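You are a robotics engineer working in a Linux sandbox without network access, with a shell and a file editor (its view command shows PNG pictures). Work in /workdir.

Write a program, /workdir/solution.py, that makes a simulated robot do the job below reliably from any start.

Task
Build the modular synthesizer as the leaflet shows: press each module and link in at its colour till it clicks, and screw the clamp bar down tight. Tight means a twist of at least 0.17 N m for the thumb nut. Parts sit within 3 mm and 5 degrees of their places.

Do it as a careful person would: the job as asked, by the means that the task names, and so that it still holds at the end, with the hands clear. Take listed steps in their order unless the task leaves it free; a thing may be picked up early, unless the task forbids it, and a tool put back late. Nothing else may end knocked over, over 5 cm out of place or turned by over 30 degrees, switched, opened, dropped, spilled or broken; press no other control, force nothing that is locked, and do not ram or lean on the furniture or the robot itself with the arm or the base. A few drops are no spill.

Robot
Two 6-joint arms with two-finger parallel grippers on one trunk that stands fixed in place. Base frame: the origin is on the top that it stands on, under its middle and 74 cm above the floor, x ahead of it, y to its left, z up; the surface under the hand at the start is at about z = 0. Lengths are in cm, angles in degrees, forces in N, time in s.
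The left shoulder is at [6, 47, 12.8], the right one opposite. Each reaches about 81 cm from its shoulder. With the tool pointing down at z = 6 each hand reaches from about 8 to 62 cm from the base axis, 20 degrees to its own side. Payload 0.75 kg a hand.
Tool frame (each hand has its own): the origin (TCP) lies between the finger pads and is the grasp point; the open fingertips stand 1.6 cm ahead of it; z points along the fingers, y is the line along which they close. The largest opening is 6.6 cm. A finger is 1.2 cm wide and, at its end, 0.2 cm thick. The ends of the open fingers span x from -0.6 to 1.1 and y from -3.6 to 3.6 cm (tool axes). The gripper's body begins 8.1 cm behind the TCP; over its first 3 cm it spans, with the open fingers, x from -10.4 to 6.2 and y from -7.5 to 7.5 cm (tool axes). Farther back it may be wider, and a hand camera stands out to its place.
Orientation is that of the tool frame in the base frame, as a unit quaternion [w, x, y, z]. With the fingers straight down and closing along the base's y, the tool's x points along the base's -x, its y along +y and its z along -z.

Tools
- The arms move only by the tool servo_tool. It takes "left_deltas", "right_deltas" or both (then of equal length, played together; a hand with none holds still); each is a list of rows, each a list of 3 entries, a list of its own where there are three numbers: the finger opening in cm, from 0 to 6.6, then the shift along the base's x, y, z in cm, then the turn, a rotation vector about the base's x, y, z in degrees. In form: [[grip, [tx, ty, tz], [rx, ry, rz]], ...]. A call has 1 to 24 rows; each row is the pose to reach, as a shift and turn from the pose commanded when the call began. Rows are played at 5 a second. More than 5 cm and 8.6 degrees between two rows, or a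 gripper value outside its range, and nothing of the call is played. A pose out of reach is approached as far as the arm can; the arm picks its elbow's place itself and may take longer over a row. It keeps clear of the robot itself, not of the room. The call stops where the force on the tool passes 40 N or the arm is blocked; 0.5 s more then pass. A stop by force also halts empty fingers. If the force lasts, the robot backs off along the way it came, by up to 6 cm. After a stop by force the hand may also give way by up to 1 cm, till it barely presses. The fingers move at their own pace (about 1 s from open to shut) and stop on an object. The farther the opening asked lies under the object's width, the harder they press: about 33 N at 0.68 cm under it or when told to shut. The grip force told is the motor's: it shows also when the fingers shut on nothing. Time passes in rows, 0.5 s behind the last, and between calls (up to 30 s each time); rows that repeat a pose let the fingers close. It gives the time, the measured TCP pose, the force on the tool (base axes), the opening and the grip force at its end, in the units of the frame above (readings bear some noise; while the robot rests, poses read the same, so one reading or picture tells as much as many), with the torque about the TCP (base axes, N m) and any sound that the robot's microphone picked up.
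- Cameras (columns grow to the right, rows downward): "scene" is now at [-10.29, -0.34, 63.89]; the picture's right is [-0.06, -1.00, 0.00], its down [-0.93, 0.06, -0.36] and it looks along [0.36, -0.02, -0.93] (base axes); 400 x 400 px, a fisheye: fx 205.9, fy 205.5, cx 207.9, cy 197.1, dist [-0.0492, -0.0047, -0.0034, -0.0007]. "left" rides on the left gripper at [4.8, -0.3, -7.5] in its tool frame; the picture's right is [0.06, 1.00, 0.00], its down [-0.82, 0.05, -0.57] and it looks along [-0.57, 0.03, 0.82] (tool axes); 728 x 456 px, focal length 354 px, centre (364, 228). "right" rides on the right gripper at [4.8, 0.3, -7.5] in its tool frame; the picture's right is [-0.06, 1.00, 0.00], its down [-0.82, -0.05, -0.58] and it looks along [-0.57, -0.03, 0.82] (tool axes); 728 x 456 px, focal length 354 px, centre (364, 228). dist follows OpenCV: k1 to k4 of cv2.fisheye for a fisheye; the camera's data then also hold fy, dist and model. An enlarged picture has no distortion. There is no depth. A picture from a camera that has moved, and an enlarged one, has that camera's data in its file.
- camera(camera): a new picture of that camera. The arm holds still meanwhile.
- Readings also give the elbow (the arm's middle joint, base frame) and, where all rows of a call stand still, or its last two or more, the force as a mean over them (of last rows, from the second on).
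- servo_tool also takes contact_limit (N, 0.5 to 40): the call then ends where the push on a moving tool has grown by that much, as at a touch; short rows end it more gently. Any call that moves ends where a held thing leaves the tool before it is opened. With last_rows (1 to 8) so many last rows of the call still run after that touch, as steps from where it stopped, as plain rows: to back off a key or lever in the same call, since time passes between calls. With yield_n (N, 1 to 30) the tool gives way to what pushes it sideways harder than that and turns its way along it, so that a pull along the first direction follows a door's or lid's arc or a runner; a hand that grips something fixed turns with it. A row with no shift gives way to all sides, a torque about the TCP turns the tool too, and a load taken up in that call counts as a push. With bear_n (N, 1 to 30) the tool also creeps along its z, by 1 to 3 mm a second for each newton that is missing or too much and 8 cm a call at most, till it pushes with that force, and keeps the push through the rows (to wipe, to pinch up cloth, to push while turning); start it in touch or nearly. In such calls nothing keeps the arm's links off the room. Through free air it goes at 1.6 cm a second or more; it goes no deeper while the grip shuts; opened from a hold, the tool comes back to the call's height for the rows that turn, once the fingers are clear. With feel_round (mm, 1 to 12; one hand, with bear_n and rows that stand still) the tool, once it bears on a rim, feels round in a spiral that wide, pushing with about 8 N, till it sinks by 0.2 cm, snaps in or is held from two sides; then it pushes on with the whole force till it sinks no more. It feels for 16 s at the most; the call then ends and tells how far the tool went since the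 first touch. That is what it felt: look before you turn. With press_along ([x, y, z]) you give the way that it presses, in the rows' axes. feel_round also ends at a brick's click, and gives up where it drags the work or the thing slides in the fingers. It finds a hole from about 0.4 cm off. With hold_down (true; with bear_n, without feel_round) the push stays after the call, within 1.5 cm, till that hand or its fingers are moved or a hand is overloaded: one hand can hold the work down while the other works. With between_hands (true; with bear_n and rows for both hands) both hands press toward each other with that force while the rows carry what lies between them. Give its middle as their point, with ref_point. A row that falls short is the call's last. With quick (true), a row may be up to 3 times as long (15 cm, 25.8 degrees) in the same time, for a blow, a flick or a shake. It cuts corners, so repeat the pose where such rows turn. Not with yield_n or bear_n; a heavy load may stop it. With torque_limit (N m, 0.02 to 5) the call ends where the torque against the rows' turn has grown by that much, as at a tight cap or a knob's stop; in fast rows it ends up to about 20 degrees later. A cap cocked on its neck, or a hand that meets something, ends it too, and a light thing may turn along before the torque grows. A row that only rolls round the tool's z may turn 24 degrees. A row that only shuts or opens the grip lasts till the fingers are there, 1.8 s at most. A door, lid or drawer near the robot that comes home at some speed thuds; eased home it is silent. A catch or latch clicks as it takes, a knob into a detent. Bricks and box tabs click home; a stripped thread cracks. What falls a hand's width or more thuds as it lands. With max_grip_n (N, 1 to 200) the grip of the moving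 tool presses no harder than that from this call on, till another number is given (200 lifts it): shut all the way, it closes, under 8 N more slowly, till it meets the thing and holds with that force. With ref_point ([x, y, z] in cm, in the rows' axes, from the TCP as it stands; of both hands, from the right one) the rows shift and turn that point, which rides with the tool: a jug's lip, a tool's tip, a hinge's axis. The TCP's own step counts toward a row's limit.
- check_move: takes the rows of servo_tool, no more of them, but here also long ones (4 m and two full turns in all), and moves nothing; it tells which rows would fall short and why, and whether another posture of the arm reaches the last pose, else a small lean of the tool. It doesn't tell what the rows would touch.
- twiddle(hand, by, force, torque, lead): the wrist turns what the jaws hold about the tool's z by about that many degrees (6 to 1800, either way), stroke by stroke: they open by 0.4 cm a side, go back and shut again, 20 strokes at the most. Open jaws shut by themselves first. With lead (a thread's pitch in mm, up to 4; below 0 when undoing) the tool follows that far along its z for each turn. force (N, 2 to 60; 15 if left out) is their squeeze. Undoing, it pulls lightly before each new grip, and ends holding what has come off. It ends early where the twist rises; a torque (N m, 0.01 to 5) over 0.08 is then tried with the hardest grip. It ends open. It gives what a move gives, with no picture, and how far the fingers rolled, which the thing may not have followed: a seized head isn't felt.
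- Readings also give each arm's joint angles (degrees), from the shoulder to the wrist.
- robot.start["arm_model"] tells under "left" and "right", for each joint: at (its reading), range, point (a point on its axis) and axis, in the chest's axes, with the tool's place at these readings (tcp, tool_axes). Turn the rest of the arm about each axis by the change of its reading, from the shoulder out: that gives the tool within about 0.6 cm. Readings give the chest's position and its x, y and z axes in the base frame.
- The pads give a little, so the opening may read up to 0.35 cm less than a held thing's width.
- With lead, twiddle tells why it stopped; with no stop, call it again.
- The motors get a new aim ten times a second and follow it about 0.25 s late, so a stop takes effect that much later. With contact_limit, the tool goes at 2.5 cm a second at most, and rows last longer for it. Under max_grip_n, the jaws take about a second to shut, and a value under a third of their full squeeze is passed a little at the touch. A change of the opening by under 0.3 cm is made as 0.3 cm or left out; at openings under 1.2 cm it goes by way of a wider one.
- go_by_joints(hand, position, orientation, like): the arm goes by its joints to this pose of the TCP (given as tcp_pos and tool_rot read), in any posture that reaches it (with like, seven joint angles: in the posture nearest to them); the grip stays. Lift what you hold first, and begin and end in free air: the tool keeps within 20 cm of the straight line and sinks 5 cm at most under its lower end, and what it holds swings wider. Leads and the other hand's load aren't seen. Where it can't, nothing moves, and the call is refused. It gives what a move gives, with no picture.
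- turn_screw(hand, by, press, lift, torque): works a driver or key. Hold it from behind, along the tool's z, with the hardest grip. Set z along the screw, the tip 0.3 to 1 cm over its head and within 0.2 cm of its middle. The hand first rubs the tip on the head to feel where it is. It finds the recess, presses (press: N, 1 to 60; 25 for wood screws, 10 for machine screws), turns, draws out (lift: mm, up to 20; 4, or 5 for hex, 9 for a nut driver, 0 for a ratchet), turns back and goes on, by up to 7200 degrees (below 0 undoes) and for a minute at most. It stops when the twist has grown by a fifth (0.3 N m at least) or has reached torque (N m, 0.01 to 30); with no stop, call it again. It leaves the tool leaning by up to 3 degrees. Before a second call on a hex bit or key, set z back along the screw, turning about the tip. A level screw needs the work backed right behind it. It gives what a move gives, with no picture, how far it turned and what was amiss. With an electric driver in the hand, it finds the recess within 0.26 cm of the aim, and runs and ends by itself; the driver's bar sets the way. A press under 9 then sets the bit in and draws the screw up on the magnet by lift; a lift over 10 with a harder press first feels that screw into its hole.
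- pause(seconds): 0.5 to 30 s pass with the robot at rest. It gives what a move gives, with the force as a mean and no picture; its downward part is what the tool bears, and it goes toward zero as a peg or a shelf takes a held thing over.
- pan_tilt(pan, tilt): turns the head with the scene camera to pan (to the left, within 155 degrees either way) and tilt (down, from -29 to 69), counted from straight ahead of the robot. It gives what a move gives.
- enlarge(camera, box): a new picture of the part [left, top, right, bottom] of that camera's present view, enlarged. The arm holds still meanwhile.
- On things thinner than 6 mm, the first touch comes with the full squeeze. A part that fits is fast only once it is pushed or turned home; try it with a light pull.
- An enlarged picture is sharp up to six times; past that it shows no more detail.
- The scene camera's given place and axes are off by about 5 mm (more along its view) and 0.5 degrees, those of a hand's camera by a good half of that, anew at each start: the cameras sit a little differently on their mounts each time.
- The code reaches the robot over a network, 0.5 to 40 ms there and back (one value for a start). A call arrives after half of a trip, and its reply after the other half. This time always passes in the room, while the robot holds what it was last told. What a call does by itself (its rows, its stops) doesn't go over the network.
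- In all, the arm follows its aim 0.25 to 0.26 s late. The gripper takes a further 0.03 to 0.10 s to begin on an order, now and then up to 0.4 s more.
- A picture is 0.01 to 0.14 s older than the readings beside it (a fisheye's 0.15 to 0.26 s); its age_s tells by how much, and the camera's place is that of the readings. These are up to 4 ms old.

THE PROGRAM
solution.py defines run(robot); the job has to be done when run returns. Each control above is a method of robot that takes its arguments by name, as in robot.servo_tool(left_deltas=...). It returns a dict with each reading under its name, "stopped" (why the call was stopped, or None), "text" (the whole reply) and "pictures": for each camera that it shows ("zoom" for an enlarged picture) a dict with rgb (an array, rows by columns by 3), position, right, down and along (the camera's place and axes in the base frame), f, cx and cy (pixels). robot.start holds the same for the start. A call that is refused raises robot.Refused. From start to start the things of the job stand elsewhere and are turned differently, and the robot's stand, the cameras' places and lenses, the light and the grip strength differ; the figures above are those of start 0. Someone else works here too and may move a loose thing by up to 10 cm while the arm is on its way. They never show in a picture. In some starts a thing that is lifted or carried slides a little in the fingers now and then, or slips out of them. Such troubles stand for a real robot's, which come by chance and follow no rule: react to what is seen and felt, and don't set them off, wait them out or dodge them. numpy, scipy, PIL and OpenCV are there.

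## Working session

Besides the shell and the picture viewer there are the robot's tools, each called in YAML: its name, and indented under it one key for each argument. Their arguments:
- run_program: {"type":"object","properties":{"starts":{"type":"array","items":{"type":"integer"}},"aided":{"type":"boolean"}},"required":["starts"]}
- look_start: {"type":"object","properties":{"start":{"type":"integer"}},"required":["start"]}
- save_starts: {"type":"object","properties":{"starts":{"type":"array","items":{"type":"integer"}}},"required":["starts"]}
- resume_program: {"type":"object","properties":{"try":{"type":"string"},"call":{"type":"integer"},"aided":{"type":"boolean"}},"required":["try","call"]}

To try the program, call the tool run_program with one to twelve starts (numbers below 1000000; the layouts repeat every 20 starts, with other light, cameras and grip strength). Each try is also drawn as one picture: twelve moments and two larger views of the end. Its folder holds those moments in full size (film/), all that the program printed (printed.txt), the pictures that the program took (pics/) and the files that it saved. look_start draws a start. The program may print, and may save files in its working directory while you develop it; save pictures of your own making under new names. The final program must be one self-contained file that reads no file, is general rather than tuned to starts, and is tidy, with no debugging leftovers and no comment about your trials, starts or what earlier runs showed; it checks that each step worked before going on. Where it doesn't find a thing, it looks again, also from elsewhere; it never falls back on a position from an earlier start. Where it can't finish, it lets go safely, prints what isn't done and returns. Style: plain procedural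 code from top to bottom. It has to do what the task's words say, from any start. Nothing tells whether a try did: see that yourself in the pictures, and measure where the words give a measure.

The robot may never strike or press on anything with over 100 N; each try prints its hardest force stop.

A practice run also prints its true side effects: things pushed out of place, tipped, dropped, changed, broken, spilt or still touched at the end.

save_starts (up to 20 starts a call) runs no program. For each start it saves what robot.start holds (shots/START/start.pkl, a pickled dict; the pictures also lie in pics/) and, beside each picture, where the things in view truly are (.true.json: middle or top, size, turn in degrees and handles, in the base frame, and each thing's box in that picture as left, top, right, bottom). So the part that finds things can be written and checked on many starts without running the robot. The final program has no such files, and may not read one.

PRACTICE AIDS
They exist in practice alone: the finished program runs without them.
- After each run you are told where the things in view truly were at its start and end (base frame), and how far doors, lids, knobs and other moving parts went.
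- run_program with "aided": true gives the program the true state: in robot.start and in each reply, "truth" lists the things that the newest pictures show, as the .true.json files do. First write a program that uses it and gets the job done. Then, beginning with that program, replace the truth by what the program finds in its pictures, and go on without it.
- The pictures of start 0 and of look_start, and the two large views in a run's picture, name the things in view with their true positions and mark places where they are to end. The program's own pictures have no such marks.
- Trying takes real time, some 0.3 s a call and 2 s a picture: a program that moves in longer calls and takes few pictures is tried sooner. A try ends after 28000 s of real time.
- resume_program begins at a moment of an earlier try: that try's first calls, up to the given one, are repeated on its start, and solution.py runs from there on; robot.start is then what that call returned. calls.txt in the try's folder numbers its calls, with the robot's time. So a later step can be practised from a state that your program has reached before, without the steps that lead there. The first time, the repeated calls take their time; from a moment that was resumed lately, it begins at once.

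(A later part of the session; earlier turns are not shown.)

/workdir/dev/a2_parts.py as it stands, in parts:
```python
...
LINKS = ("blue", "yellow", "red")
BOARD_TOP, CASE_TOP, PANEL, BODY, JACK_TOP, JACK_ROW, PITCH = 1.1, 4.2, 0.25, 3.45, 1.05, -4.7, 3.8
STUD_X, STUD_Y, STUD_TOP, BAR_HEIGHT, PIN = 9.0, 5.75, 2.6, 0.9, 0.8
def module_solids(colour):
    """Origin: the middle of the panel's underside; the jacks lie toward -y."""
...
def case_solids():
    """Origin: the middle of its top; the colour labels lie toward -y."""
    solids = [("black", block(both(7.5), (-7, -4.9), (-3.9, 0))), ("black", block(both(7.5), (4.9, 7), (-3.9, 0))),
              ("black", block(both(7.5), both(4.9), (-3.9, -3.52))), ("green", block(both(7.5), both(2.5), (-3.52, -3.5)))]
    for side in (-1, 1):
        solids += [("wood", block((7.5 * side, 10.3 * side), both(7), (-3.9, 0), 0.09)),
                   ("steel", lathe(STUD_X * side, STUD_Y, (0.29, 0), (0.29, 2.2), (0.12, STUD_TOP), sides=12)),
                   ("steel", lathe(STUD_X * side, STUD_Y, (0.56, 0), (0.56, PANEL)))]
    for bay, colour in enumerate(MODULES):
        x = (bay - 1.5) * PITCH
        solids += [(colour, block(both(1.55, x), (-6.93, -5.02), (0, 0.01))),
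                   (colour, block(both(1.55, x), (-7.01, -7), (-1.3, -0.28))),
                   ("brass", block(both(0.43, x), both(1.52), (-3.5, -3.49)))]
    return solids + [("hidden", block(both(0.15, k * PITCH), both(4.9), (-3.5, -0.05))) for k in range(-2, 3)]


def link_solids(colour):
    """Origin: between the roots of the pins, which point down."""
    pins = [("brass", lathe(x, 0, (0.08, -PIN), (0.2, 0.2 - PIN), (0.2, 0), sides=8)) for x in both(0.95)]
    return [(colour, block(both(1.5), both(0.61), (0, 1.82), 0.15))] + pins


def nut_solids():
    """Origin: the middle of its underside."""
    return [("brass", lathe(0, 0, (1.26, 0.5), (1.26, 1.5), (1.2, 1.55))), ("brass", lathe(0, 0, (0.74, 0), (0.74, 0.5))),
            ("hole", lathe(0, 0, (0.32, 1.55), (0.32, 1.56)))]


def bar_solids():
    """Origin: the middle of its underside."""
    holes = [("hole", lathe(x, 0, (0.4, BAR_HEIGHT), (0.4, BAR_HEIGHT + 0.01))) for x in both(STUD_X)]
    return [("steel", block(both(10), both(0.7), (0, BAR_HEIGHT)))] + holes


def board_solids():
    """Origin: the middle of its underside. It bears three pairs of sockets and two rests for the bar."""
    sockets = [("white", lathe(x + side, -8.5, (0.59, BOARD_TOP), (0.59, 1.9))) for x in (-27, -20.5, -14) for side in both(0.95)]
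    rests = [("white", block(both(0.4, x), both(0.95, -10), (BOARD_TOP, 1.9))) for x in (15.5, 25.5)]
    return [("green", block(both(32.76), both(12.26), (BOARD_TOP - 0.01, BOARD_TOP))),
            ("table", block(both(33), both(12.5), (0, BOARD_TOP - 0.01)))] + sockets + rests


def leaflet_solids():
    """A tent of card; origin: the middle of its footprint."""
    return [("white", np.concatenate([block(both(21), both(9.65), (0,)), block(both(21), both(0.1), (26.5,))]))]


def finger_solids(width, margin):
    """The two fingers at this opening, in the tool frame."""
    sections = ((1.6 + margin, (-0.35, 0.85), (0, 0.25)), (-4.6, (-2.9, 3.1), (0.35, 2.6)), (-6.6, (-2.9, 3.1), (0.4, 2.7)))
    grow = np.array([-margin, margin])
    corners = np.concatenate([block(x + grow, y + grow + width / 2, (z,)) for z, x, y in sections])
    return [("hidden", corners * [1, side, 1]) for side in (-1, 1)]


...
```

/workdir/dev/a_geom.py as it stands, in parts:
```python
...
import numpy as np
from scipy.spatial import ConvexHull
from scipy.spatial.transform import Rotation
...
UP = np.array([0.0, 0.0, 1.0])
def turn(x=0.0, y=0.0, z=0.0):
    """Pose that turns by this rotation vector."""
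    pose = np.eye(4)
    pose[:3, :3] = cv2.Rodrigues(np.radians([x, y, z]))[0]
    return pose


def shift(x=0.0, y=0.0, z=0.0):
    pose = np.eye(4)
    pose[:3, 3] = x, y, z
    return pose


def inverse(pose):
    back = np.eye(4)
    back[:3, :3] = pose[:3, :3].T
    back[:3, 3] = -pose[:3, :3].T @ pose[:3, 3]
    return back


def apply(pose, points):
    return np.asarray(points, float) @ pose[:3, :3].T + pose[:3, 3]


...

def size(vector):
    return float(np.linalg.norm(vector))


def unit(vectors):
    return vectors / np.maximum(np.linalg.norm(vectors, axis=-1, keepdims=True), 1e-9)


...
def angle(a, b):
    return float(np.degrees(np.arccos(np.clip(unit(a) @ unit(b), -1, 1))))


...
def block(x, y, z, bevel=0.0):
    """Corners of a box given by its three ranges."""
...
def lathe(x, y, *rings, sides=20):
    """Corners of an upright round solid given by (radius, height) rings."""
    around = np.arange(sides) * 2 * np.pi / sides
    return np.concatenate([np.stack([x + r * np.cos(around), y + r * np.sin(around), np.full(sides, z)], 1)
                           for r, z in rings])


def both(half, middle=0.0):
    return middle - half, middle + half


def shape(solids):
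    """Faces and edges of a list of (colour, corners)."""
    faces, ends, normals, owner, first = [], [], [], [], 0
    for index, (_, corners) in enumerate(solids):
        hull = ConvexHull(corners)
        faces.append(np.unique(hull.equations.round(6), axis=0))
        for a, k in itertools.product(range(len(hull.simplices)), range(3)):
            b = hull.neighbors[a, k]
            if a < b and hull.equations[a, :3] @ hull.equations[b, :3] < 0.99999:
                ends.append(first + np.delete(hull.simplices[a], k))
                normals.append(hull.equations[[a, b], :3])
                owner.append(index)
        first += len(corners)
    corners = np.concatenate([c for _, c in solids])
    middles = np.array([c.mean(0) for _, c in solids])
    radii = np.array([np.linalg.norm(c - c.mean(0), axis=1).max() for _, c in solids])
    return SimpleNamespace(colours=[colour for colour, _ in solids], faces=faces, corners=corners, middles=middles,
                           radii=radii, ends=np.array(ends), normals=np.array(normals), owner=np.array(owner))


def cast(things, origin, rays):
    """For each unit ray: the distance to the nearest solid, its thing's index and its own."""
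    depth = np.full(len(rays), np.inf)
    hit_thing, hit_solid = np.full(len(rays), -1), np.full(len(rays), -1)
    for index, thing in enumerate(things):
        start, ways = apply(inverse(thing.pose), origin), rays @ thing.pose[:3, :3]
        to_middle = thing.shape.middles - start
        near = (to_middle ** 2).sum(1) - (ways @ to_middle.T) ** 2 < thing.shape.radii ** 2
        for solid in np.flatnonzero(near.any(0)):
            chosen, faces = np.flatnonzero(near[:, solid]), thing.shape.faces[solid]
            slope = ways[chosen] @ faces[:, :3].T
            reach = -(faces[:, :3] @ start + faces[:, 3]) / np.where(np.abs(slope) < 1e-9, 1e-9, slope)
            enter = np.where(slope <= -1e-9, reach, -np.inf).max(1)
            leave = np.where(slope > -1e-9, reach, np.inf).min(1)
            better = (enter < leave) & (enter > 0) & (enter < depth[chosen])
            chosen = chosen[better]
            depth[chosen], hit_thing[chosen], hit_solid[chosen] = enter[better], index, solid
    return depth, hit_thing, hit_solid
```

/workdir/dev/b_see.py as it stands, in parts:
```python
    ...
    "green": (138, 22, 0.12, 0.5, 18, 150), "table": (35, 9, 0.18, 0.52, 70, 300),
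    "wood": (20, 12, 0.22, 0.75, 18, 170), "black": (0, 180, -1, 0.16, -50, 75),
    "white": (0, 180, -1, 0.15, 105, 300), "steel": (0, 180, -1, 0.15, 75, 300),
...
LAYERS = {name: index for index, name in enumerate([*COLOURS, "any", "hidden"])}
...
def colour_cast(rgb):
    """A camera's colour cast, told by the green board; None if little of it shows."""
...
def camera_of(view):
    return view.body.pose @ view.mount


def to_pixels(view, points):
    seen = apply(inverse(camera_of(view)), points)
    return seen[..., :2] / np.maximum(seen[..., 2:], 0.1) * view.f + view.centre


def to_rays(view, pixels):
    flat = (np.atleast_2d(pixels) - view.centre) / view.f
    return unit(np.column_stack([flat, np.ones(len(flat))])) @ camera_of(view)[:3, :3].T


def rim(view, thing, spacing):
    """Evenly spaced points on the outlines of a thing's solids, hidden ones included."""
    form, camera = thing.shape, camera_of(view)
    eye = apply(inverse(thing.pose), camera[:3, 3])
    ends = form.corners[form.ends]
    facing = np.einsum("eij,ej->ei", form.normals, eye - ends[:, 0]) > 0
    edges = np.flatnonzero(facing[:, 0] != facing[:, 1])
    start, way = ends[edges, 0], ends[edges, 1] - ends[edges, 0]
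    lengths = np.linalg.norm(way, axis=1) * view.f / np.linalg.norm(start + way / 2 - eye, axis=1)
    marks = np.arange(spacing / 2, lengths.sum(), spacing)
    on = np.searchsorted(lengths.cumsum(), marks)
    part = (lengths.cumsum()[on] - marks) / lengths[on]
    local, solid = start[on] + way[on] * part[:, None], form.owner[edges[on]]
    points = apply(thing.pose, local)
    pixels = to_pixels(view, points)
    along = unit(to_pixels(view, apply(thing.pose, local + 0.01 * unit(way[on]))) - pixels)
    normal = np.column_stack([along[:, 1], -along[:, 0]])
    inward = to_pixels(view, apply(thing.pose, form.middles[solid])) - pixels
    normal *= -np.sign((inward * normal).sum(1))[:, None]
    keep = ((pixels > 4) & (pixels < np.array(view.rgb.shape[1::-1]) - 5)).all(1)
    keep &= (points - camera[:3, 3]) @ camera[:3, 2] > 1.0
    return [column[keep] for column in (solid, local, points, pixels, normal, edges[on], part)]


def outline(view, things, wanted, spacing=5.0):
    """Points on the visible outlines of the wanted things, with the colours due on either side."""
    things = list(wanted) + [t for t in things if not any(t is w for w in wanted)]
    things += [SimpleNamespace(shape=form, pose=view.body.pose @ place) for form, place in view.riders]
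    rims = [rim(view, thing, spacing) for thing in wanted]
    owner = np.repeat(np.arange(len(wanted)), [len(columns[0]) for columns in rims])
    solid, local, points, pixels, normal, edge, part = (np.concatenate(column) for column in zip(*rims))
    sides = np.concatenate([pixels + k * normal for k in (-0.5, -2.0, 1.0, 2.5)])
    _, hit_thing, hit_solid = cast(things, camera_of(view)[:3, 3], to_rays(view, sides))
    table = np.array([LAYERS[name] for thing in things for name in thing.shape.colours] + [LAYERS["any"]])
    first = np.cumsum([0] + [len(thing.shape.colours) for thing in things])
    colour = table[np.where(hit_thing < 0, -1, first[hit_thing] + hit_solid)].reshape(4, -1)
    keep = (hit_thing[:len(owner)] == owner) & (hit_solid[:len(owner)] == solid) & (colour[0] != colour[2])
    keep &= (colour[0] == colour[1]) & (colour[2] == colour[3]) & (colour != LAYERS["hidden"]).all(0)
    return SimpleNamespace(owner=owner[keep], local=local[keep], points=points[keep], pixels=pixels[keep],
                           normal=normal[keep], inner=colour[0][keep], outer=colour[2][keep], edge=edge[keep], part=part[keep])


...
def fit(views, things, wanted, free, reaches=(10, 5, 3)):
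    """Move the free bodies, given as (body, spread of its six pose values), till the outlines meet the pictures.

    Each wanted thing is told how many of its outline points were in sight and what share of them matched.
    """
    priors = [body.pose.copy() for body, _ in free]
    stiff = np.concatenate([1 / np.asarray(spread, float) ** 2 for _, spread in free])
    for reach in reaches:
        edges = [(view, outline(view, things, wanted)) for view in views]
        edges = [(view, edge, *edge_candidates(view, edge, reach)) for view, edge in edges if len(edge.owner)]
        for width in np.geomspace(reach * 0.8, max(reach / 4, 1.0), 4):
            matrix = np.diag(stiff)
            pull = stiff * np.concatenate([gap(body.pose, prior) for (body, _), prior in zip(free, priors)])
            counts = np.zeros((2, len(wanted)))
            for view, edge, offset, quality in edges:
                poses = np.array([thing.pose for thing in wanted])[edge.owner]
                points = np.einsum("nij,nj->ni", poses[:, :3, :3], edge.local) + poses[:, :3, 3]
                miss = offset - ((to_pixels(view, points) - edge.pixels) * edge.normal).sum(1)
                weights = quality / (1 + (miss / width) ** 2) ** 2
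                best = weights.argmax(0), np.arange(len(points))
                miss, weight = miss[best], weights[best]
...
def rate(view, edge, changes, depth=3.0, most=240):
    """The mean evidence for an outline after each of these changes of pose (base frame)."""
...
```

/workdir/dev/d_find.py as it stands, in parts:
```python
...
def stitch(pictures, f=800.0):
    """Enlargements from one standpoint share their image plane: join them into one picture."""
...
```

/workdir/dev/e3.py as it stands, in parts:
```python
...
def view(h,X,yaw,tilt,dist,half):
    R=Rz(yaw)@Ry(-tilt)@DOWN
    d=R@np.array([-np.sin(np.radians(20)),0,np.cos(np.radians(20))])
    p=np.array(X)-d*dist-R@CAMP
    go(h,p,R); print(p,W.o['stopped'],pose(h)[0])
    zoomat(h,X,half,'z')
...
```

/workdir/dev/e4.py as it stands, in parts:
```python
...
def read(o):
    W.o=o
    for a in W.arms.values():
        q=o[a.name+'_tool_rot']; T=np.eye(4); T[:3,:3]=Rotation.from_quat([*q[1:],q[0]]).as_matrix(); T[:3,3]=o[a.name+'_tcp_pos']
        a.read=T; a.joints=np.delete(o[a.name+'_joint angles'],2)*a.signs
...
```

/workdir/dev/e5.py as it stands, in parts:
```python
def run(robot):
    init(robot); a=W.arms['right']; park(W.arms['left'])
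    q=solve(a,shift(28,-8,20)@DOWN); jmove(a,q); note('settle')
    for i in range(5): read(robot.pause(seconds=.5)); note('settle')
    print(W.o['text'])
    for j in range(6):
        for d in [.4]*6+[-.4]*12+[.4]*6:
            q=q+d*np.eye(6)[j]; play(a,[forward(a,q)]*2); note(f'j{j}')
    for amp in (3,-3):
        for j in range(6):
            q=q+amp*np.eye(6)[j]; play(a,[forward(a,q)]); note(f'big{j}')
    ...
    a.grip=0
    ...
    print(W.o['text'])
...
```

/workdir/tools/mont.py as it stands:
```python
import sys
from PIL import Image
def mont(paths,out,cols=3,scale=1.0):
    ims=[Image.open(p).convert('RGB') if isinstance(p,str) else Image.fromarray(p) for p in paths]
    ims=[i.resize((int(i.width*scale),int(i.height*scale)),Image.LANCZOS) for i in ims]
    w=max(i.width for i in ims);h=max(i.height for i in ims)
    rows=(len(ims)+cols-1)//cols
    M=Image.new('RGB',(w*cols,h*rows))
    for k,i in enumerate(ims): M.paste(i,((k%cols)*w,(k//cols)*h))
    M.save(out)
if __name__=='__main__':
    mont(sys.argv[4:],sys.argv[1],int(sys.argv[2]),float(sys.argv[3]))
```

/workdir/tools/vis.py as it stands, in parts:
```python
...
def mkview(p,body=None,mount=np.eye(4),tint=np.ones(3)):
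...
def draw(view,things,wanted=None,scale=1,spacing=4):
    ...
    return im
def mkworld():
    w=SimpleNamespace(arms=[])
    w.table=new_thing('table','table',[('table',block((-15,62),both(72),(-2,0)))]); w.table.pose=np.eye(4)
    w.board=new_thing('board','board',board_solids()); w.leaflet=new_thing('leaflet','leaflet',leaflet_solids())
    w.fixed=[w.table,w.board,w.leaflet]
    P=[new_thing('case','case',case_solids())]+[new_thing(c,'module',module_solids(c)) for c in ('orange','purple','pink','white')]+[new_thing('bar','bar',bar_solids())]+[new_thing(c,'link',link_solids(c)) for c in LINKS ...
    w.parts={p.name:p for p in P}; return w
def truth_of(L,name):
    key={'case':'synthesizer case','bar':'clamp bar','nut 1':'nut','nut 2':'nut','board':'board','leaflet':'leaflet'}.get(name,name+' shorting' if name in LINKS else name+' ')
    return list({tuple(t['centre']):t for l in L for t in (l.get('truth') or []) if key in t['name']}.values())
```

View /workdir/view/a.png

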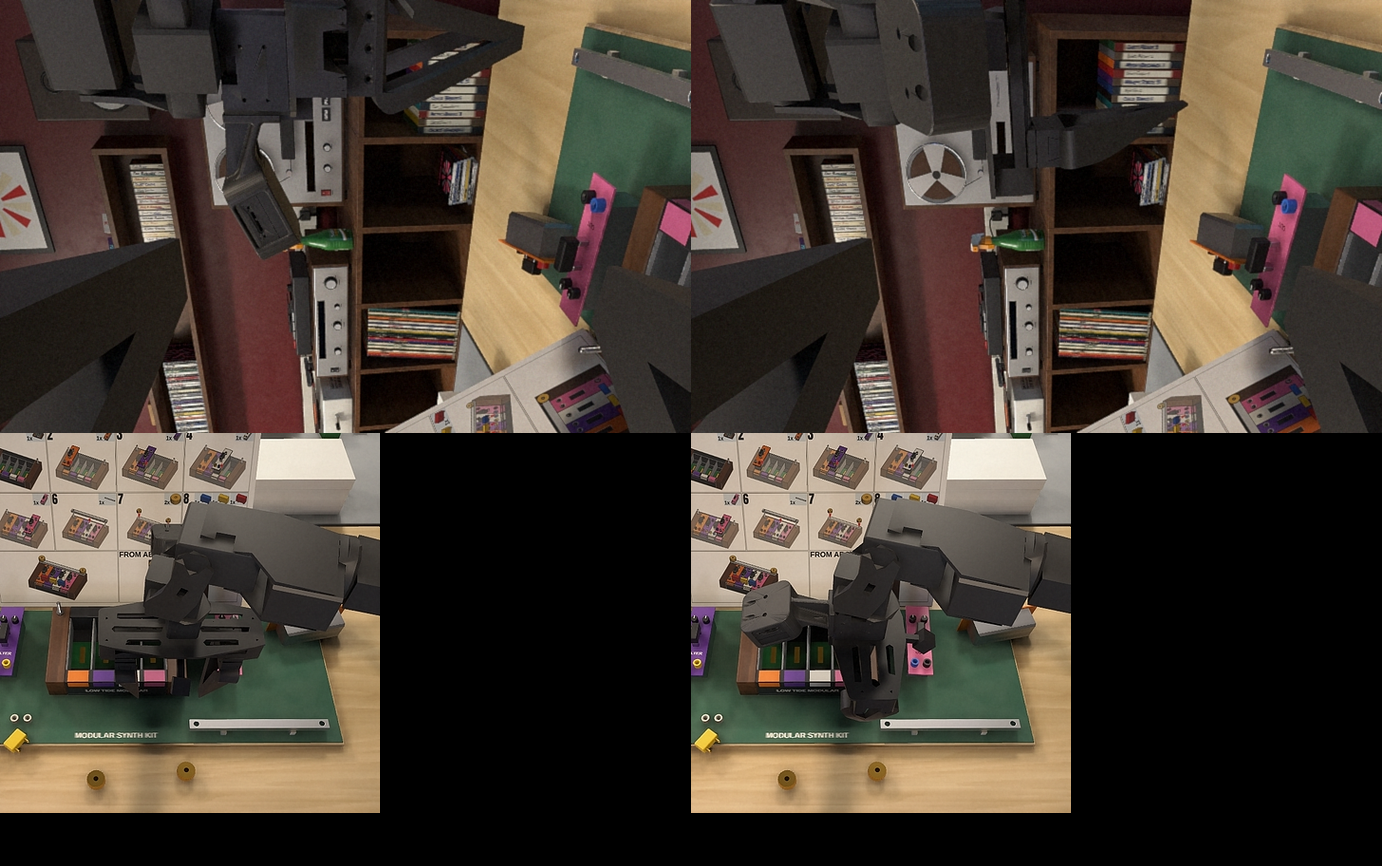

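```bash
cd /workdir; mkdir -p old; cp -r dev old/dev1; mv dev/base0.py dev/e1.py dev/e2.py dev/e3.py dev/dims.py dev/e4.py dev/e5.py old/
python3 - <<'E'
import re
p='dev/a_geom.py'; s=open(p).read()
s=s.replace("from scipy.spatial import ConvexHull","from scipy.linalg import block_diag\nfrom scipy.spatial import ConvexHull")
s=s.replace('''    return SimpleNamespace(colours=[colour for colour, _ in solids], faces=faces, corners=corners, middles=middles,
                           radii=radii, ends=np.array(ends), normals=np.array(normals), owner=np.array(owner))
''','''    return SimpleNamespace(colours=[colour for colour, _ in solids], faces=faces, corners=corners, middles=middles,
                           radii=radii, ends=np.array(ends), normals=np.array(normals), owner=np.array(owner),
                           planes=np.concatenate(faces), firsts=np.cumsum([0] + [len(f) for f in faces[:-1]]),
                           low=corners.min(0), high=corners.max(0))


def cloud(solids, spacing):
    """Points all over the surface of a list of (colour, corners), the outermost corners among them."""
    points = []
    for _, corners in solids:
        for triangle in corners[ConvexHull(corners).simplices]:
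            count = int(1.5 * np.linalg.norm(triangle - triangle[[1, 2, 0]], axis=1).max() / spacing) + 1
            shares = [(i, j, count - i - j) for i in range(count + 1) for j in range(count + 1 - i)]
            points.append(np.array(shares) / count @ triangle)
    points = np.concatenate(points)
    points = points[np.argsort(-np.linalg.norm(points - points.mean(0), axis=1), kind="stable")]
    return points[np.unique(np.floor(points / spacing), axis=0, return_index=True)[1]]


def clearance(things, points, far=3.0):
    """Each point's distance from the nearest solid, negative inside one; distances end at far."""
    room = np.full(len(points), far)
    for thing in things:
        form, local = thing.shape, (points - thing.pose[:3, 3]) @ thing.pose[:3, :3]
        near = np.flatnonzero(((local > form.low - far) & (local < form.high + far)).all(1))
        if len(near):
            over = form.planes[:, :3] @ local[near].T + form.planes[:, 3:]
            room[near] = np.minimum(room[near], np.maximum.reduceat(over, form.firsts).min(0))
    return room
''')
s=s.replace('''def size(vector):''','''def spreads(across, up, tilt, yaw):
    """Covariance of a pose from its spreads: sideways and upward, in tilt and in yaw."""
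    return np.diag(np.square([across, across, up, tilt, tilt, yaw], dtype=float))


def size(vector):''')
open(p,'w').write(s)

p='dev/a2_parts.py'; s=open(p).read()
i=s.index('def finger_solids')
s=s[:i]+'''def stand_solids():
    """The robot's own mast and the feet of its arms, in the base frame."""
    mast = np.concatenate([lathe(0, 0, (3.6, 0), sides=8), lathe(-11, 0, (4.5, 50), sides=8)])
    solids = [lathe(0, 0, (5.4, 0), (5.4, 1), (4, 7), sides=12), mast]
    for y in both(47):
        solids += [lathe(6, y, (11, 0), (11, 1.2), sides=12), lathe(6, y, (8, 0), (7.5, 17), sides=12)]
    return [("hidden", corners) for corners in solids]


def finger_solids(sections, width, colour="hidden"):
    """Both fingers at this opening, in the tool frame, from sections given as (z, range of x, range of y)."""
    corners = np.concatenate([block(x, np.add(y, width / 2), (z,)) for z, x, y in sections])
    return [(colour, corners * [1, side, 1]) for side in (-1, 1)]


# A finger's bulk, what it may hide from its camera, and its tip as that camera sees it.
FINGER = ((1.6, (-0.3, 0.9), (0, 0.25)), (-5.0, (-2.4, 3.0), (0.2, 2.5)), (-8.1, (-3.0, 3.1), (0.3, 3.2)))
FINGER_SHADE = ((1.75, (-0.35, 1.1), (-0.1, 0.4)), (-4.6, (-2.6, 3.2), (0.1, 2.8)), (-6.6, (-3.1, 3.3), (0.1, 2.9)))
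FINGER_TIP = ((1.6, (-0.15, 0.87), (0.03, 0.1)), (-1.5, (-1.78, 1.36), (0.62, 2.02)))
HAND_BODY = [("hidden", corners) for corners in (
    block(both(3.5), both(7.5), (-11, -8.1), 0.6), block(both(3.2), both(3), (-23, -11), 0.6),
    block((-10.5, -3), both(2.3), (-14, -8.1), 0.5), block((3, 6.2), both(1.6), (-10.5, -7.2), 0.5))]

# How a part rests on a level surface; the first ways are the usual ones.
RESTS = {
    "case": [np.eye(4)],
    "module": [np.eye(4), turn(y=86.5), turn(y=-86.5)],
    "link": [turn(x=90), np.eye(4), turn(x=180), turn(y=90)],
    "nut": [np.eye(4), turn(x=180), turn(x=90), turn(x=44)],
    "bar": [np.eye(4), turn(x=90)],
}
MIDDLES = {"case": (0, 0, -2), "module": (0, 0, -0.45), "link": (0, 0, 0.7), "nut": (0, 0, 0.9), "bar": (0, 0, 0.45)}

# Turns that leave a part looking the same.
ALIKE = {
    "case": [np.eye(4)],
    "module": [np.eye(4)],
    "link": [np.eye(4), turn(z=180)],
    "nut": [turn(z=yaw) for yaw in range(0, 360, 15)],
    "bar": [turn(z=yaw) @ flip for yaw in (0, 180) for flip in (np.eye(4), shift(z=BAR_HEIGHT) @ turn(x=180))],
}


def new_thing(name, kind, solids, pose=None):
    thing = SimpleNamespace(name=name, kind=kind, solids=solids, shape=shape(solids), pose=pose, level=True, seat=None,
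                            match=0.0, sighted=0)
    if kind in MIDDLES:
        thing.span = size(thing.shape.high - thing.shape.low)
        thing.skin = cloud(solids, np.clip(thing.span / 16, 0.3, 0.9))
    return thing


def middle(thing):
    return apply(thing.pose, MIDDLES[thing.kind])


def resting(thing, rest, yaw, spot):
    """The pose of a part that rests this way with its middle over a spot of a level surface."""
    pose = turn(z=yaw) @ rest @ shift(*np.negative(MIDDLES[thing.kind]))
    return shift(spot[0], spot[1], spot[2] - apply(pose, thing.shape.corners)[:, 2].min()) @ pose
'''
s=s.replace('''    holes = [("hole", lathe(x, 0, (0.4, BAR_HEIGHT), (0.4, BAR_HEIGHT + 0.01))) for x in both(STUD_X)]''','''    holes = [("hole", lathe(x, 0, (0.4, z - 0.005), (0.4, z + 0.005))) for x in both(STUD_X) for z in (0, BAR_HEIGHT)]''')
s=s.replace('''            ("hole", lathe(0, 0, (0.32, 1.55), (0.32, 1.56)))]''','''            *(("hole", lathe(0, 0, (0.32, z - 0.005), (0.32, z + 0.005), sides=12)) for z in (0, 1.55))]''')
s=s.replace('''    return [("black", block(both(7.5), (-7''','''XX''')
s=s.replace('''    return solids + [("hidden", block(both(0.15, k * PITCH), both(4.9), (-3.5, -0.05))) for k in range(-2, 3)]''','''    solids.append(("hidden", block(both(9.5), both(6.2), (-CASE_TOP, -3.9))))
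    return solids + [("hidden", block(both(0.15, k * PITCH), both(4.9), (-3.5, -0.05))) for k in range(-2, 3)]''')
open(p,'w').write(s)
E
cat > /tmp/m.py <<'E'
exec(open('dev/a_geom.py').read()); exec(open('dev/a2_parts.py').read())
import time
for n,k,s in (('m','module',module_solids('pink')),('l','link',link_solids('red')),('n','nut',nut_solids()),('b','bar',bar_solids()),('c','case',case_solids())):
    t=time.time(); th=new_thing(n,k,s); print(k,len(th.skin),len(th.shape.planes),round(time.time()-t,2))
print(len(cloud(HAND_BODY,1.8)),len(cloud(finger_solids(FINGER,0),.6)))
E
python3 /tmp/m.py; head -20 runs/007_start0/calls.txt; cat runs/007_start0/pics/026_left.json runs/007_start0/pics/008_zoom.json; df -h /workdir | tail -1; du -sh runs
```

```text
module 256 142 0.02
link 304 62 0.01
nut 303 92 0.01
bar 104 94 0.01
case 1440 280 0.06
242 732
1 2.4 s servo_tool
2 7.7 s servo_tool
3 8.7 s servo_tool
4 9.7 s pan_tilt
5 9.8 s camera
6 9.8 s enlarge
7 9.8 s enlarge
8 9.8 s enlarge
9 9.8 s enlarge
10 9.9 s enlarge
11 9.9 s enlarge
12 9.9 s enlarge
13 9.9 s enlarge
14 9.9 s enlarge
15 10.0 s enlarge
16 10.0 s enlarge
17 10.0 s enlarge
18 10.0 s enlarge
19 10.1 s enlarge
20 10.1 s enlarge
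{"position": [29.37, 15.49, 23.91], "right": [0.9948, -0.0984, -0.0266], "down": [-0.0624, -0.7939, 0.6048], "along": [-0.0806, -0.6, -0.796], "f": 353.8, "cx": 364.0, "cy": 228.0, "age_s": 0.136}{"position": [-9.39, -0.0, 64.63], "right": [-0.0004, -1.0, 0.0], "down": [-0.8822, 0.0004, -0.4709], "along": [0.4709, -0.0002, -0.8822], "f": 725.2, "cx": 179.2, "cy": 307.7, "age_s": 0.215}/dev/vda        252G  2.7G   79G   4% /
472M	runs
```

```bash
cd /workdir; python3 - <<'E'
p='dev/b_see.py'; s=open(p).read()
s=s.replace("(solid, local, points, pixels, normal, edges[on], part)]","(solid, local, points, pixels, normal)]")
s=s.replace("solid, local, points, pixels, normal, edge, part = (","solid, local, points, pixels, normal = (")
s=s.replace(", outer=colour[2][keep], edge=edge[keep], part=part[keep])",", outer=colour[2][keep])")
s=s.replace('''def outline(view, things, wanted, spacing=5.0):
    """Points on the visible outlines of the wanted things, with the colours due on either side."""
    things = list(wanted) + [t for t in things if not any(t is w for w in wanted)]
    things += [SimpleNamespace(shape=form, pose=view.body.pose @ place) for form, place in view.riders]
''','''def render(view, things, wanted, pixels):
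    """What is due at these pixels: the index of the thing (the wanted ones first), of its solid and of its colour."""
    things = [*wanted, *(t for t in things if not any(t is w for w in wanted))]
    things += [SimpleNamespace(shape=form, pose=view.body.pose @ place) for form, place in view.riders]
    _, hit_thing, hit_solid = cast(things, camera_of(view)[:3, 3], to_rays(view, pixels))
    table = np.array([LAYERS[name] for thing in things for name in thing.shape.colours] + [LAYERS["any"]])
    first = np.cumsum([0] + [len(thing.shape.colours) for thing in things])
    return hit_thing, hit_solid, table[np.where(hit_thing < 0, -1, first[hit_thing] + hit_solid)]


def likeness(view, things, thing):
    """How well the picture shows a thing's colours where they are due: a mean over them, led by the worst."""
    corners = to_pixels(view, apply(thing.pose, thing.shape.corners))
    low, high = np.clip([corners.min(0), corners.max(0)], 0, np.array(view.rgb.shape[1::-1]) - 1)
    pixels = np.dstack(np.meshgrid(*np.linspace(low, high, 45).T)).reshape(-1, 2)
    hit_thing, _, colour = render(view, things, [thing], pixels)
    x, y = np.rint(pixels).astype(int).T
    shown = (hit_thing == 0) & (colour < LAYERS["any"])
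    counts = np.bincount(colour[shown], minlength=1)
    means = np.bincount(colour[shown], view.layers[colour, y, x][shown], 1) / np.maximum(counts, 1)
    return float(np.exp(np.sqrt(counts) @ np.log(means + 0.05) / np.sqrt(counts).sum())) if shown.any() else 0.0


def outline(view, things, wanted, spacing=5.0):
    """Points on the visible outlines of the wanted things, with the colours due on either side."""
''')
s=s.replace('''    _, hit_thing, hit_solid = cast(things, camera_of(view)[:3, 3], to_rays(view, sides))
    table = np.array([LAYERS[name] for thing in things for name in thing.shape.colours] + [LAYERS["any"]])
    first = np.cumsum([0] + [len(thing.shape.colours) for thing in things])
    colour = table[np.where(hit_thing < 0, -1, first[hit_thing] + hit_solid)].reshape(4, -1)
''','''    hit_thing, hit_solid, colour = render(view, things, wanted, sides)
    colour = colour.reshape(4, -1)
''')
s=s.replace("given as (body, spread of its six pose values), till","given as (body, covariance of its pose), till")
s=s.replace('''    stiff = np.concatenate([1 / np.asarray(spread, float) ** 2 for _, spread in free])''','''    stiff = block_diag(*(np.linalg.inv(doubt) for _, doubt in free))''')
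s=s.replace("matrix = np.diag(stiff)","matrix = stiff.copy()").replace("pull = stiff * np","pull = stiff @ np")
open(p,'w').write(s)
E
cat > /tmp/m.py <<'E'
exec(open('tools/vis.py').read())
ims=[]
for s in (0,19):
    L=pickle.load(open(f'runs/007_start{s}/log.pkl','rb'))
    p=stitch([l['pic'] for l in L if l['tag']=='tile']); v=mkview(p,tint=colour_cast(p['rgb']))
    for ns in (('wood','green','steel'),('brass','black','table')):
        ims.append((np.dstack([v.layers[LAYERS[n]] for n in ns])*255).astype(np.uint8)[150:620,200:1200])
mont(ims,'view/a.png',2,.72)
E
python3 /tmp/m.py
```

```text
(no output)
```

View /workdir/view/a.png

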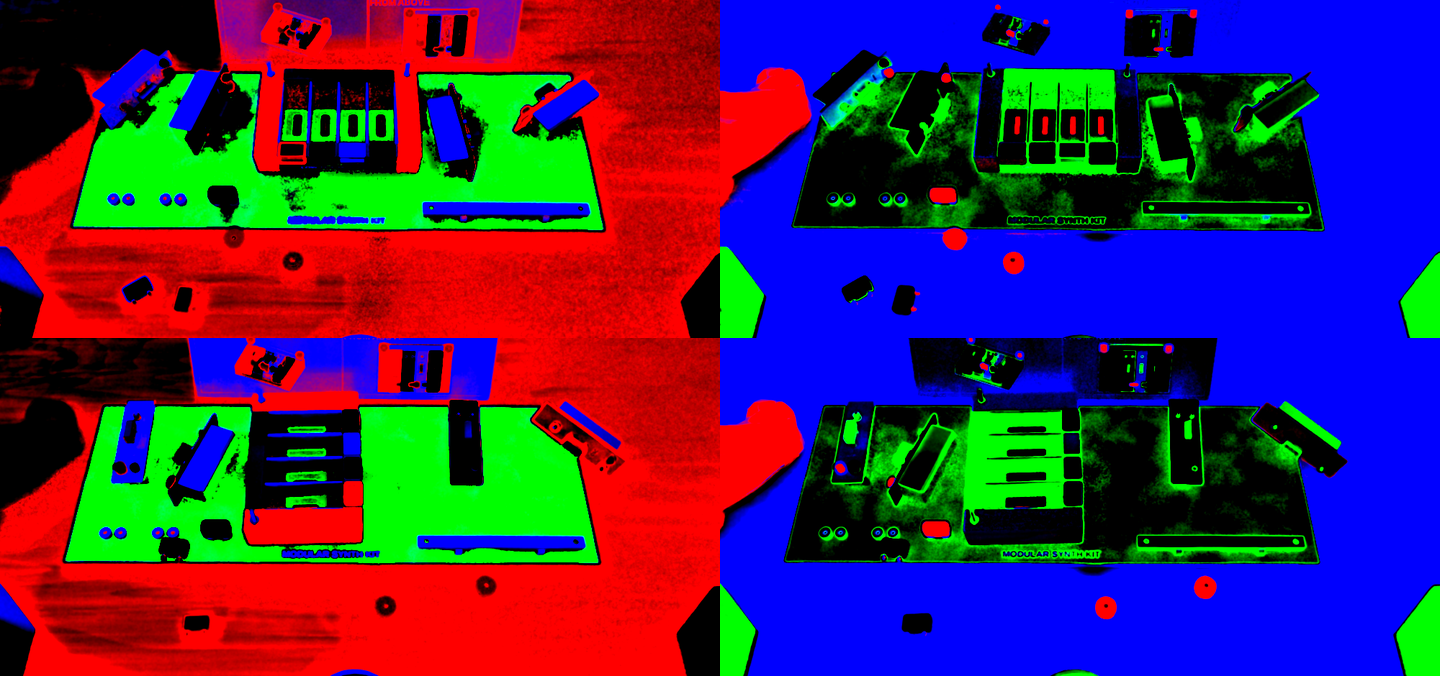

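```bash
cd /workdir; cat > dev/d_find.py <<'E'

# ---------------------------------------------------------------- finding the parts

GRID = 0.2
PLAN_X, PLAN_Y = np.arange(0, 52, GRID), np.arange(-60, 60, GRID)
# kind: the least area of a patch of its colour and the height at which such patches lie
PATCH = {"case": (25, 2.5), "module": (0.8, 2.8), "bar": (8, 1.5), "link": (1.2, 1.0), "nut": (1.8, 1.2)}


def stitch(pictures, f=800.0):
    """Enlargements from one standpoint share their image plane: join them into one picture."""
    spans = np.array([[(np.array(corner) - (p["cx"], p["cy"])) / p["f"] for corner in ((0, 0), p["rgb"].shape[1::-1])]
                      for p in pictures]) * f
    low, extent = spans[:, 0].min(0), tuple(np.ceil(np.ptp(spans.reshape(-1, 2), axis=0)).astype(int))
    total, weight = 0.0, 1e-30
    for picture, span in zip(pictures, spans):
        zoom = f / picture["f"]
        warp = np.column_stack([np.eye(2) * zoom, span[0] - low + (zoom - 1) / 2])
        fade = np.outer(*(np.bartlett(n) ** 4 for n in picture["rgb"].shape[:2]))[..., None]
        layer = cv2.warpAffine(np.dstack([picture["rgb"] * fade, fade]), warp, extent)
        total, weight = total + layer[..., :3], weight + layer[..., 3:]
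    return {**pictures[-1], "rgb": np.rint(total / weight).astype(np.uint8), "f": f, "cx": -low[0], "cy": -low[1]}


def opened(mask, width):
    return cv2.morphologyEx(mask.astype(np.uint8), cv2.MORPH_OPEN, np.ones((width, width), np.uint8))


def plan_patches(view, mask, height, width, least):
    """Patches of a view's mask as seen from above, for things at this height: the (x, y) of their cells."""
    x, y = np.meshgrid(PLAN_X, PLAN_Y, indexing="ij")
    pixels = to_pixels(view, np.dstack([x, y, np.full(x.shape, height)])).astype(np.float32)
    plan = opened(cv2.remap(mask.astype(np.uint8), pixels, None, cv2.INTER_NEAREST), int(width / GRID))
    count, labels, stats, _ = cv2.connectedComponentsWithStats(plan)
    return [np.float32(np.argwhere(labels == k) * GRID + (PLAN_X[0], PLAN_Y[0]))
            for k in range(1, count) if stats[k, 4] * GRID ** 2 >= least]


def silhouette(view, things, grow):
    mask = np.zeros(view.rgb.shape[:2], np.uint8)
    for thing in things:
        for _, corners in thing.solids:
            cv2.fillConvexPoly(mask, cv2.convexHull(to_pixels(view, apply(thing.pose, corners)).astype(np.int32)), 1)
    return cv2.dilate(mask, np.ones((grow, grow), np.uint8)) > 0


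def standing(world, but=None):
    """All that has a known place, except for what a hand holds and what has become one with the case."""
    away = [but, *(arm.load for arm in world.arms)]
    return [thing for thing in (world.table, world.board, world.leaflet, world.stand, *world.clutter, *world.parts)
            if thing.pose is not None and not thing.fitted and not any(thing is other for other in away)]


def doubt_of(thing):
    """How far a thing may be from where it was last seen."""
    return spreads(*{"board": (0.1, 0.02, 0.05, 0.2), "case": (0.3, 0.02, 0.1, 1)}.get(thing.kind, (0.4, 0.15, 4, 5)))


def land(world, thing, eye):
    """One view leaves the distance open: slide a thing along the line of sight till it lies on what is under it."""
    way, skin = unit(eye - middle(thing)), apply(thing.pose, thing.skin)
    if thing.kind == "link":
        skin = skin[thing.skin[:, 2] >= 0]
    others, travel = standing(world, thing), -2.0 - skin[:, 2].min()
    for _ in range(40):
        points = skin + travel * way
        room = min(clearance(others[:2], points).min(), clearance(others[2:], points).min() + 0.35)
        if room > -0.03:
            break
        travel += max(-room, 0.04) * 1.1
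    thing.pose = shift(*travel * way) @ thing.pose


def merit(world, view, thing):
    """Worth of a fit: the outline points that matched, less a share for the others, times the colours' agreement."""
    sunk = apply(thing.pose, thing.shape.corners)[:, 2].min() < floor(world, middle(thing)) - 0.5 and thing.kind == "link"
    thing.likeness = likeness(view, standing(world), thing)
    return thing.sighted * (thing.match - 0.3) * thing.likeness * (0.3 if sunk else 1.0)


def floor(world, spot):
    """The height of the table or the board at a spot."""
    x, y, _ = np.abs(apply(inverse(world.board.pose), spot))
    return BOARD_TOP if x < world.board.shape.high[0] and y < world.board.shape.high[1] else 0.0


def nudge(world, view, thing, radius, twist):
    """Shift and turn a thing over the level to where its outline suits the view best; tells how well it does."""
    edge, spot = outline(view, standing(world), [thing], 4.0), middle(thing)
    if len(edge.owner) < 10:
        return 0.0
    scale = view.f / size(camera_of(view)[:3, 3] - spot)
    steps = np.linspace(-radius, radius, 2 * int(np.clip(radius * 5, 2, 9)) + 1)
    turns = np.linspace(-twist, twist, 2 * int(np.ceil(twist * thing.span / 100)) + 1)
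    changes = np.repeat([shift(*spot) @ turn(z=yaw) @ shift(*-spot) for yaw in turns], len(steps) ** 2, axis=0)
    changes[:, :2, 3] += np.tile(list(itertools.product(steps, steps)), (len(turns), 1))
    scores = rate(view, edge, changes, max(2.5, 0.6 * (steps[1] - steps[0]) * scale), 120)
    thing.pose = changes[scores.argmax()] @ thing.pose
    return scores.max()


def hunt(world, view, thing, spot, radius, rests):
    """Try these ways for a part to lie about a spot; it is left at the pose that suits the view best."""
    trials, results, eye = [], [], camera_of(view)[:3, 3]
    for rank, rest in enumerate(rests):
        rated = []
        for yaw in range(0, 20 if thing.kind == "nut" and abs(rest[2, 2]) > 0.99 else 360, 20):
            thing.pose = resting(thing, rest, yaw, spot)
            rated.append((nudge(world, view, thing, radius, 7), thing.pose))
        trials += [(score * 0.95 ** rank, pose, rank) for score, pose in sorted(rated, key=lambda entry: -entry[0])[:3]]
    for _, thing.pose, rank in sorted(trials, key=lambda entry: -entry[0])[:8]:
        wide = spreads(1, 0.02, 0.1, 8) if thing.kind == "case" else spreads(1, 0.4, 10, 10)
        fit([view], standing(world), [thing], [(thing, wide)], (9, 5, 3))
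        if thing.kind != "case":
            land(world, thing, eye)
        fit([view], standing(world), [thing], [(thing, doubt_of(thing))], (3,))
        results.append((merit(world, view, thing) * 0.95 ** rank, thing.pose, thing.sighted, thing.match, thing.likeness))
    best, thing.pose, thing.sighted, thing.match, thing.likeness = max(results, key=lambda entry: entry[0])
    return best


def seen_well(thing):
    return thing.sighted >= 10 and thing.match > 0.5 and thing.likeness > 0.4


def spots_of(world, view, part, thorough):
    """Places where patches of a part's colours show that nothing else explains, the likeliest first."""
    others = standing(world, part)
    free = ~silhouette(view, [t for t in others[2:] if not (thorough and t.kind == "case")], 3)
    own = (view.layers[LAYERS[part.shape.colours[0]]] > 0.5) & free
    masks = [own] + [(view.layers[LAYERS["steel"]] > 0.5) & free] * (part.kind == "module")
    eye, (least, height), own_pixels, spots = camera_of(view)[:3, 3], PATCH[part.kind], np.argwhere(own)[:, ::-1], []
    for mask in masks:
        if part.kind == "case":
            mask = cv2.morphologyEx(opened(mask, 7), cv2.MORPH_CLOSE, np.ones((25, 25), np.uint8))
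        _, labels, stats, centres = cv2.connectedComponentsWithStats(opened(mask, 3))
        rays = to_rays(view, centres[1:])
        for ray, depth, centre, count in zip(rays, cast(others, eye, rays)[0], centres[1:], stats[1:, 4]):
            scale = view.f / depth / (ray @ camera_of(view)[:3, 2]) ** 1.5
            if np.isfinite(depth) and least / (2 if thorough else 1) < count / scale ** 2 < part.span ** 2:
                spot = eye + ray * (depth + height / ray[2]) - height * UP
                if PLAN_X[0] < spot[0] < PLAN_X[-1] and PLAN_Y[0] < spot[1] < PLAN_Y[-1]:
                    near = (np.linalg.norm(own_pixels - centre, axis=1) < 0.55 * part.span * scale).sum()
                    spots.append((np.sqrt(count * near) / scale ** 2, spot))
    return [spot for weight, spot in sorted(spots, key=lambda entry: -entry[0]) if weight > 0]


def find_part(world, view, part, thorough=False):
    """Search a whole view for a part; a thorough search also allows for one that lies askew or on the case."""
    rests = RESTS[part.kind]
    if thorough and part.kind != "case":
        rests = rests + [turn(x, y) @ rest for rest in rests[:3] for x, y in ((30, 0), (-30, 0), (0, 35), (0, -35))]
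    results = [(0.0, None)]
    for spot in spots_of(world, view, part, thorough)[:6]:
        worth = hunt(world, view, part, spot, 0.4 + 0.2 * part.span, rests)
        if seen_well(part):
            results.append((worth, part.pose))
            if part.match > 0.7 and part.likeness > 0.65:
                break
    part.pose = max(results, key=lambda entry: entry[0])[1]
    return part.pose is not None


def find_board(world, view):
    """Place the board, which also corrects the head camera's pose, and the leaflet that stands behind it."""
    board, leaflet = world.board, world.leaflet
    found = plan_patches(view, view.layers[LAYERS["green"]] > 0.5, BOARD_TOP, 1.6, 40)
    if not found:
        return False
    centre, sides, yaw = cv2.minAreaRect(np.concatenate(found))
    board.pose = shift(*centre) @ turn(z=(yaw + 90 * (sides[0] < sides[1])) % 180 - 180)
    free = [(board, spreads(2, 0.01, 0.01, 3)), (view.body, spreads(0.4, 0.5, 0.4, 0.4))]
    fit([view], standing(world), [board], free, (14, 8, 4))
    leaflet.pose = board.pose @ shift(y=board.shape.high[1] + leaflet.shape.high[1] + 0.9)
    changes = np.array([shift(*board.pose[:3, 0] * step) for step in np.arange(-20, 20, 0.25)])
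    leaflet.pose = changes[rate(view, outline(view, standing(world), [leaflet]), changes).argmax()] @ leaflet.pose
    return board.match > 0.25


def find_clutter(world, view):
    """Large patches on the table that are no part of the kit count as heaps to keep clear of."""
    world.clutter = []
    bare = np.max([view.layers[LAYERS[name]] for name in ("table", "white", "black", "green")], axis=0) > 0.3
    for cells in plan_patches(view, ~bare & ~silhouette(view, standing(world)[1:], 9), 1.5, 2.6, 70):
        hull, centre = cv2.convexHull(cells)[:, 0], cells.mean(0)
        hull = cv2.approxPolyDP(hull, 0.5, True)[:, 0]
        rings = [np.column_stack([centre + (hull - centre) * part, np.full(len(hull), z)]) for part, z in ((0.95, 0), (0.9, 4), (0.5, 9))]
        world.clutter.append(new_thing("heap", "heap", [("any", np.concatenate(rings))], np.eye(4)))
E
python3 - <<'E'
p='dev/a2_parts.py'; s=open(p).read()
s=s.replace('''pose=pose, level=True, seat=None,
                            match=0.0, sighted=0)''','''pose=pose, seat=None, fitted=False,
                            match=0.0, sighted=0, likeness=0.0)''')
s=s.replace('''    thing = SimpleNamespace(name=name''','''    thing = SimpleNamespace(name=name''')
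s=s.replace('''"wood": (20''','''"wood": (20''')
open(p,'w').write(s)
p='tools/vis.py'; s=open(p).read()
i=s.index('def mkworld'); j=s.index('def truth_of')
s=s[:i]+'''def mkworld():
    w=SimpleNamespace(arms=[],clutter=[])
    w.table=new_thing('table','table',[('table',block((-15,62),both(72),(-20,0)))],np.eye(4))
    w.board=new_thing('board','board',board_solids()); w.leaflet=new_thing('leaflet','leaflet',leaflet_solids()); w.stand=new_thing('stand','stand',stand_solids(),np.eye(4))
    w.parts=[new_thing('case','case',case_solids())]+[new_thing('bar','bar',bar_solids())]+[new_thing(c,'module',module_solids(c)) for c in ('orange','purple','pink','white')]+[new_thing(c,'link',link_solids(c)) for c in LINKS]+[new_thing(f'nut {i}','nut',nut_solids()) for i in (1,2)]
    return w
'''+s[j:]
open(p,'w').write(s)
E
cat > /tmp/t.py <<'E'
import os; os.environ['OMP_NUM_THREADS']='1'; os.environ['OPENBLAS_NUM_THREADS']='1'
exec(open('tools/vis.py').read())
for s in sys.argv[1:]:
    f=f'runs/007_start{s}/log.pkl'
    L=pickle.load(open(f,'rb')); t0=time.time()
    p=stitch([l['pic'] for l in L if l['tag']=='tile']); v=mkview(p,tint=colour_cast(p['rgb'])); w=mkworld()
    ok=find_board(w,v); off=np.r_[w.board.pose[:2,3]-truth_of(L,'board')[0]['centre'][:2],0]
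    out=[f"{s} {ok} {off[:2]} m{w.board.match:.2f} leaf {w.leaflet.pose[:2,3]-truth_of(L,'leaflet')[0]['centre'][:2]-off[:2]}"]
    for part in w.parts:
        if part.name=='blue': find_clutter(w,v)
        if find_part(w,v,part) or find_part(w,v,part,True):
            fit([v],standing(w),[part],[(part,np.eye(6)*1e-6)],(3,)); merit(w,v,part)
            tr=min(truth_of(L,part.name),key=lambda t:size(middle(part)-t['centre']))
            d=middle(part)-tr['centre']-off; out.append(f"{part.name}:{size(d[:2]):.1f}/{d[2]:.1f} t{angle(part.pose[:3,2],UP)-tr['tilt']:.0f} m{part.match:.2f} l{part.likeness:.2f}")
        else: out.append(part.name+' NONE')
    print(' | '.join(out),len(w.clutter),round(time.time()-t0,1))
    pickle.dump((w,v.body),open(f'/tmp/w_{s}.pkl','wb'))
    cv2.imwrite(f'/tmp/o_{s}.png',draw(v,standing(w),[t for t in standing(w)[1:] if t is not w.stand])[100:700,:1300,::-1])
E
(python3 /tmp/t.py 0 2 6 11 & python3 /tmp/t.py 12 14 16 19; wait)
```

```text
12 True [ 0.   -0.12] m0.72 leaf [-0.05 -0.15] | case:0.2/-1.2 t0 m0.80 l0.94 | bar:0.1/0.1 t4 m0.93 l0.97 | orange:0.2/-0.0 t0 m0.69 l0.74 | purple:0.1/0.0 t0 m0.75 l0.54 | pink:0.2/-0.0 t1 m0.70 l0.40 | white NONE | blue:0.1/0.0 t-0 m0.88 l0.67 | yellow:0.2/0.2 t7 m0.97 l0.96 | red:0.1/0.1 t-6 m0.97 l0.94 | nut 1:0.1/0.2 t3 m1.00 l1.03 | nut 2:0.1/0.1 t1 m0.96 l0.97 1 45.0
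0 True [ 0.71 -0.64] m0.68 leaf [-0.69  0.3 ] | case:0.1/-1.2 t0 m0.72 l0.92 | bar:0.3/0.2 t3 m0.91 l0.91 | orange:0.3/-0.0 t0 m0.50 l0.66 | purple:0.3/0.0 t4 m0.53 l0.87 | pink:0.2/0.5 t-10 m0.51 l0.71 | white NONE | blue:0.5/0.1 t2 m0.71 l0.51 | yellow:0.2/0.2 t2 m0.95 l1.01 | red:0.5/0.0 t-2 m0.83 l0.89 | nut 1:0.2/-0.1 t-1 m1.00 l1.02 | nut 2:0.2/0.3 t-13 m0.59 l0.93 1 48.4
2 True [0.31 0.19] m0.72 leaf [-0.05  0.15] | case:0.1/-1.2 t0 m0.73 l0.92 | bar:0.2/0.1 t1 m0.90 l0.90 | orange:0.1/0.0 t1 m0.64 l0.73 | purple:0.2/-0.0 t1 m0.70 l0.45 | pink:0.1/0.0 t0 m0.74 l0.48 | white:0.2/-0.0 t1 m0.64 l0.58 | blue:0.3/0.0 t1 m0.66 l0.65 | yellow:0.2/0.1 t-2 m0.67 l0.99 | red:0.2/0.1 t3 m0.79 l0.60 | nut 1:0.0/0.2 t1 m1.00 l1.03 | nut 2:0.0/0.2 t1 m1.00 l1.03 1 21.5
6 True [0.7  0.71] m0.77 leaf [-0.05  0.32] | case:0.1/-1.2 t0 m0.79 l0.94 | bar:0.1/0.2 t2 m0.98 l0.93 | orange:0.1/0.1 t-1 m0.71 l0.74 | purple:0.1/-0.1 t1 m0.71 l0.46 | pink:0.2/-0.0 t0 m0.57 l0.87 | white NONE | blue:0.2/0.0 t0 m0.89 l0.79 | yellow:0.1/0.1 t-1 m0.72 l1.02 | red:0.2/0.0 t0 m0.85 l0.79 | nut 1:0.1/0.2 t3 m1.00 l1.03 | nut 2:0.0/0.1 t3 m0.92 l0.91 1 44.6
11 True [-0.16  0.24] m0.70 leaf [-0.05  0.51] | case:0.1/-1.2 t0 m0.74 l0.91 | bar:0.1/0.2 t2 m0.90 l0.89 | orange:0.1/-0.0 t1 m0.66 l0.66 | purple:0.2/-0.0 t1 m0.68 l0.45 | pink:0.1/-0.0 t0 m0.73 l0.48 | white:0.2/-0.1 t0 m0.62 l0.50 | blue:0.2/0.1 t3 m0.76 l0.62 | yellow:0.2/0.5 t30 m0.74 l1.01 | red:0.2/-0.1 t-6 m0.81 l0.84 | nut 1:0.0/0.2 t3 m1.00 l1.04 | nut 2:0.2/0.4 t-10 m0.69 l1.01 1 22.5<string>:40: RuntimeWarning: invalid value encountered in divide
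Traceback (most recent call last):
  File "/tmp/t.py", line 7, in <module>
    ok=find_board(w,v); off=np.r_[w.board.pose[:2,3]-truth_of(L,'board')[0]['centre'][:2],0]
                                  ~~~~~~~~~~~~^^^^^^
TypeError: 'NoneType' object is not subscriptable
```

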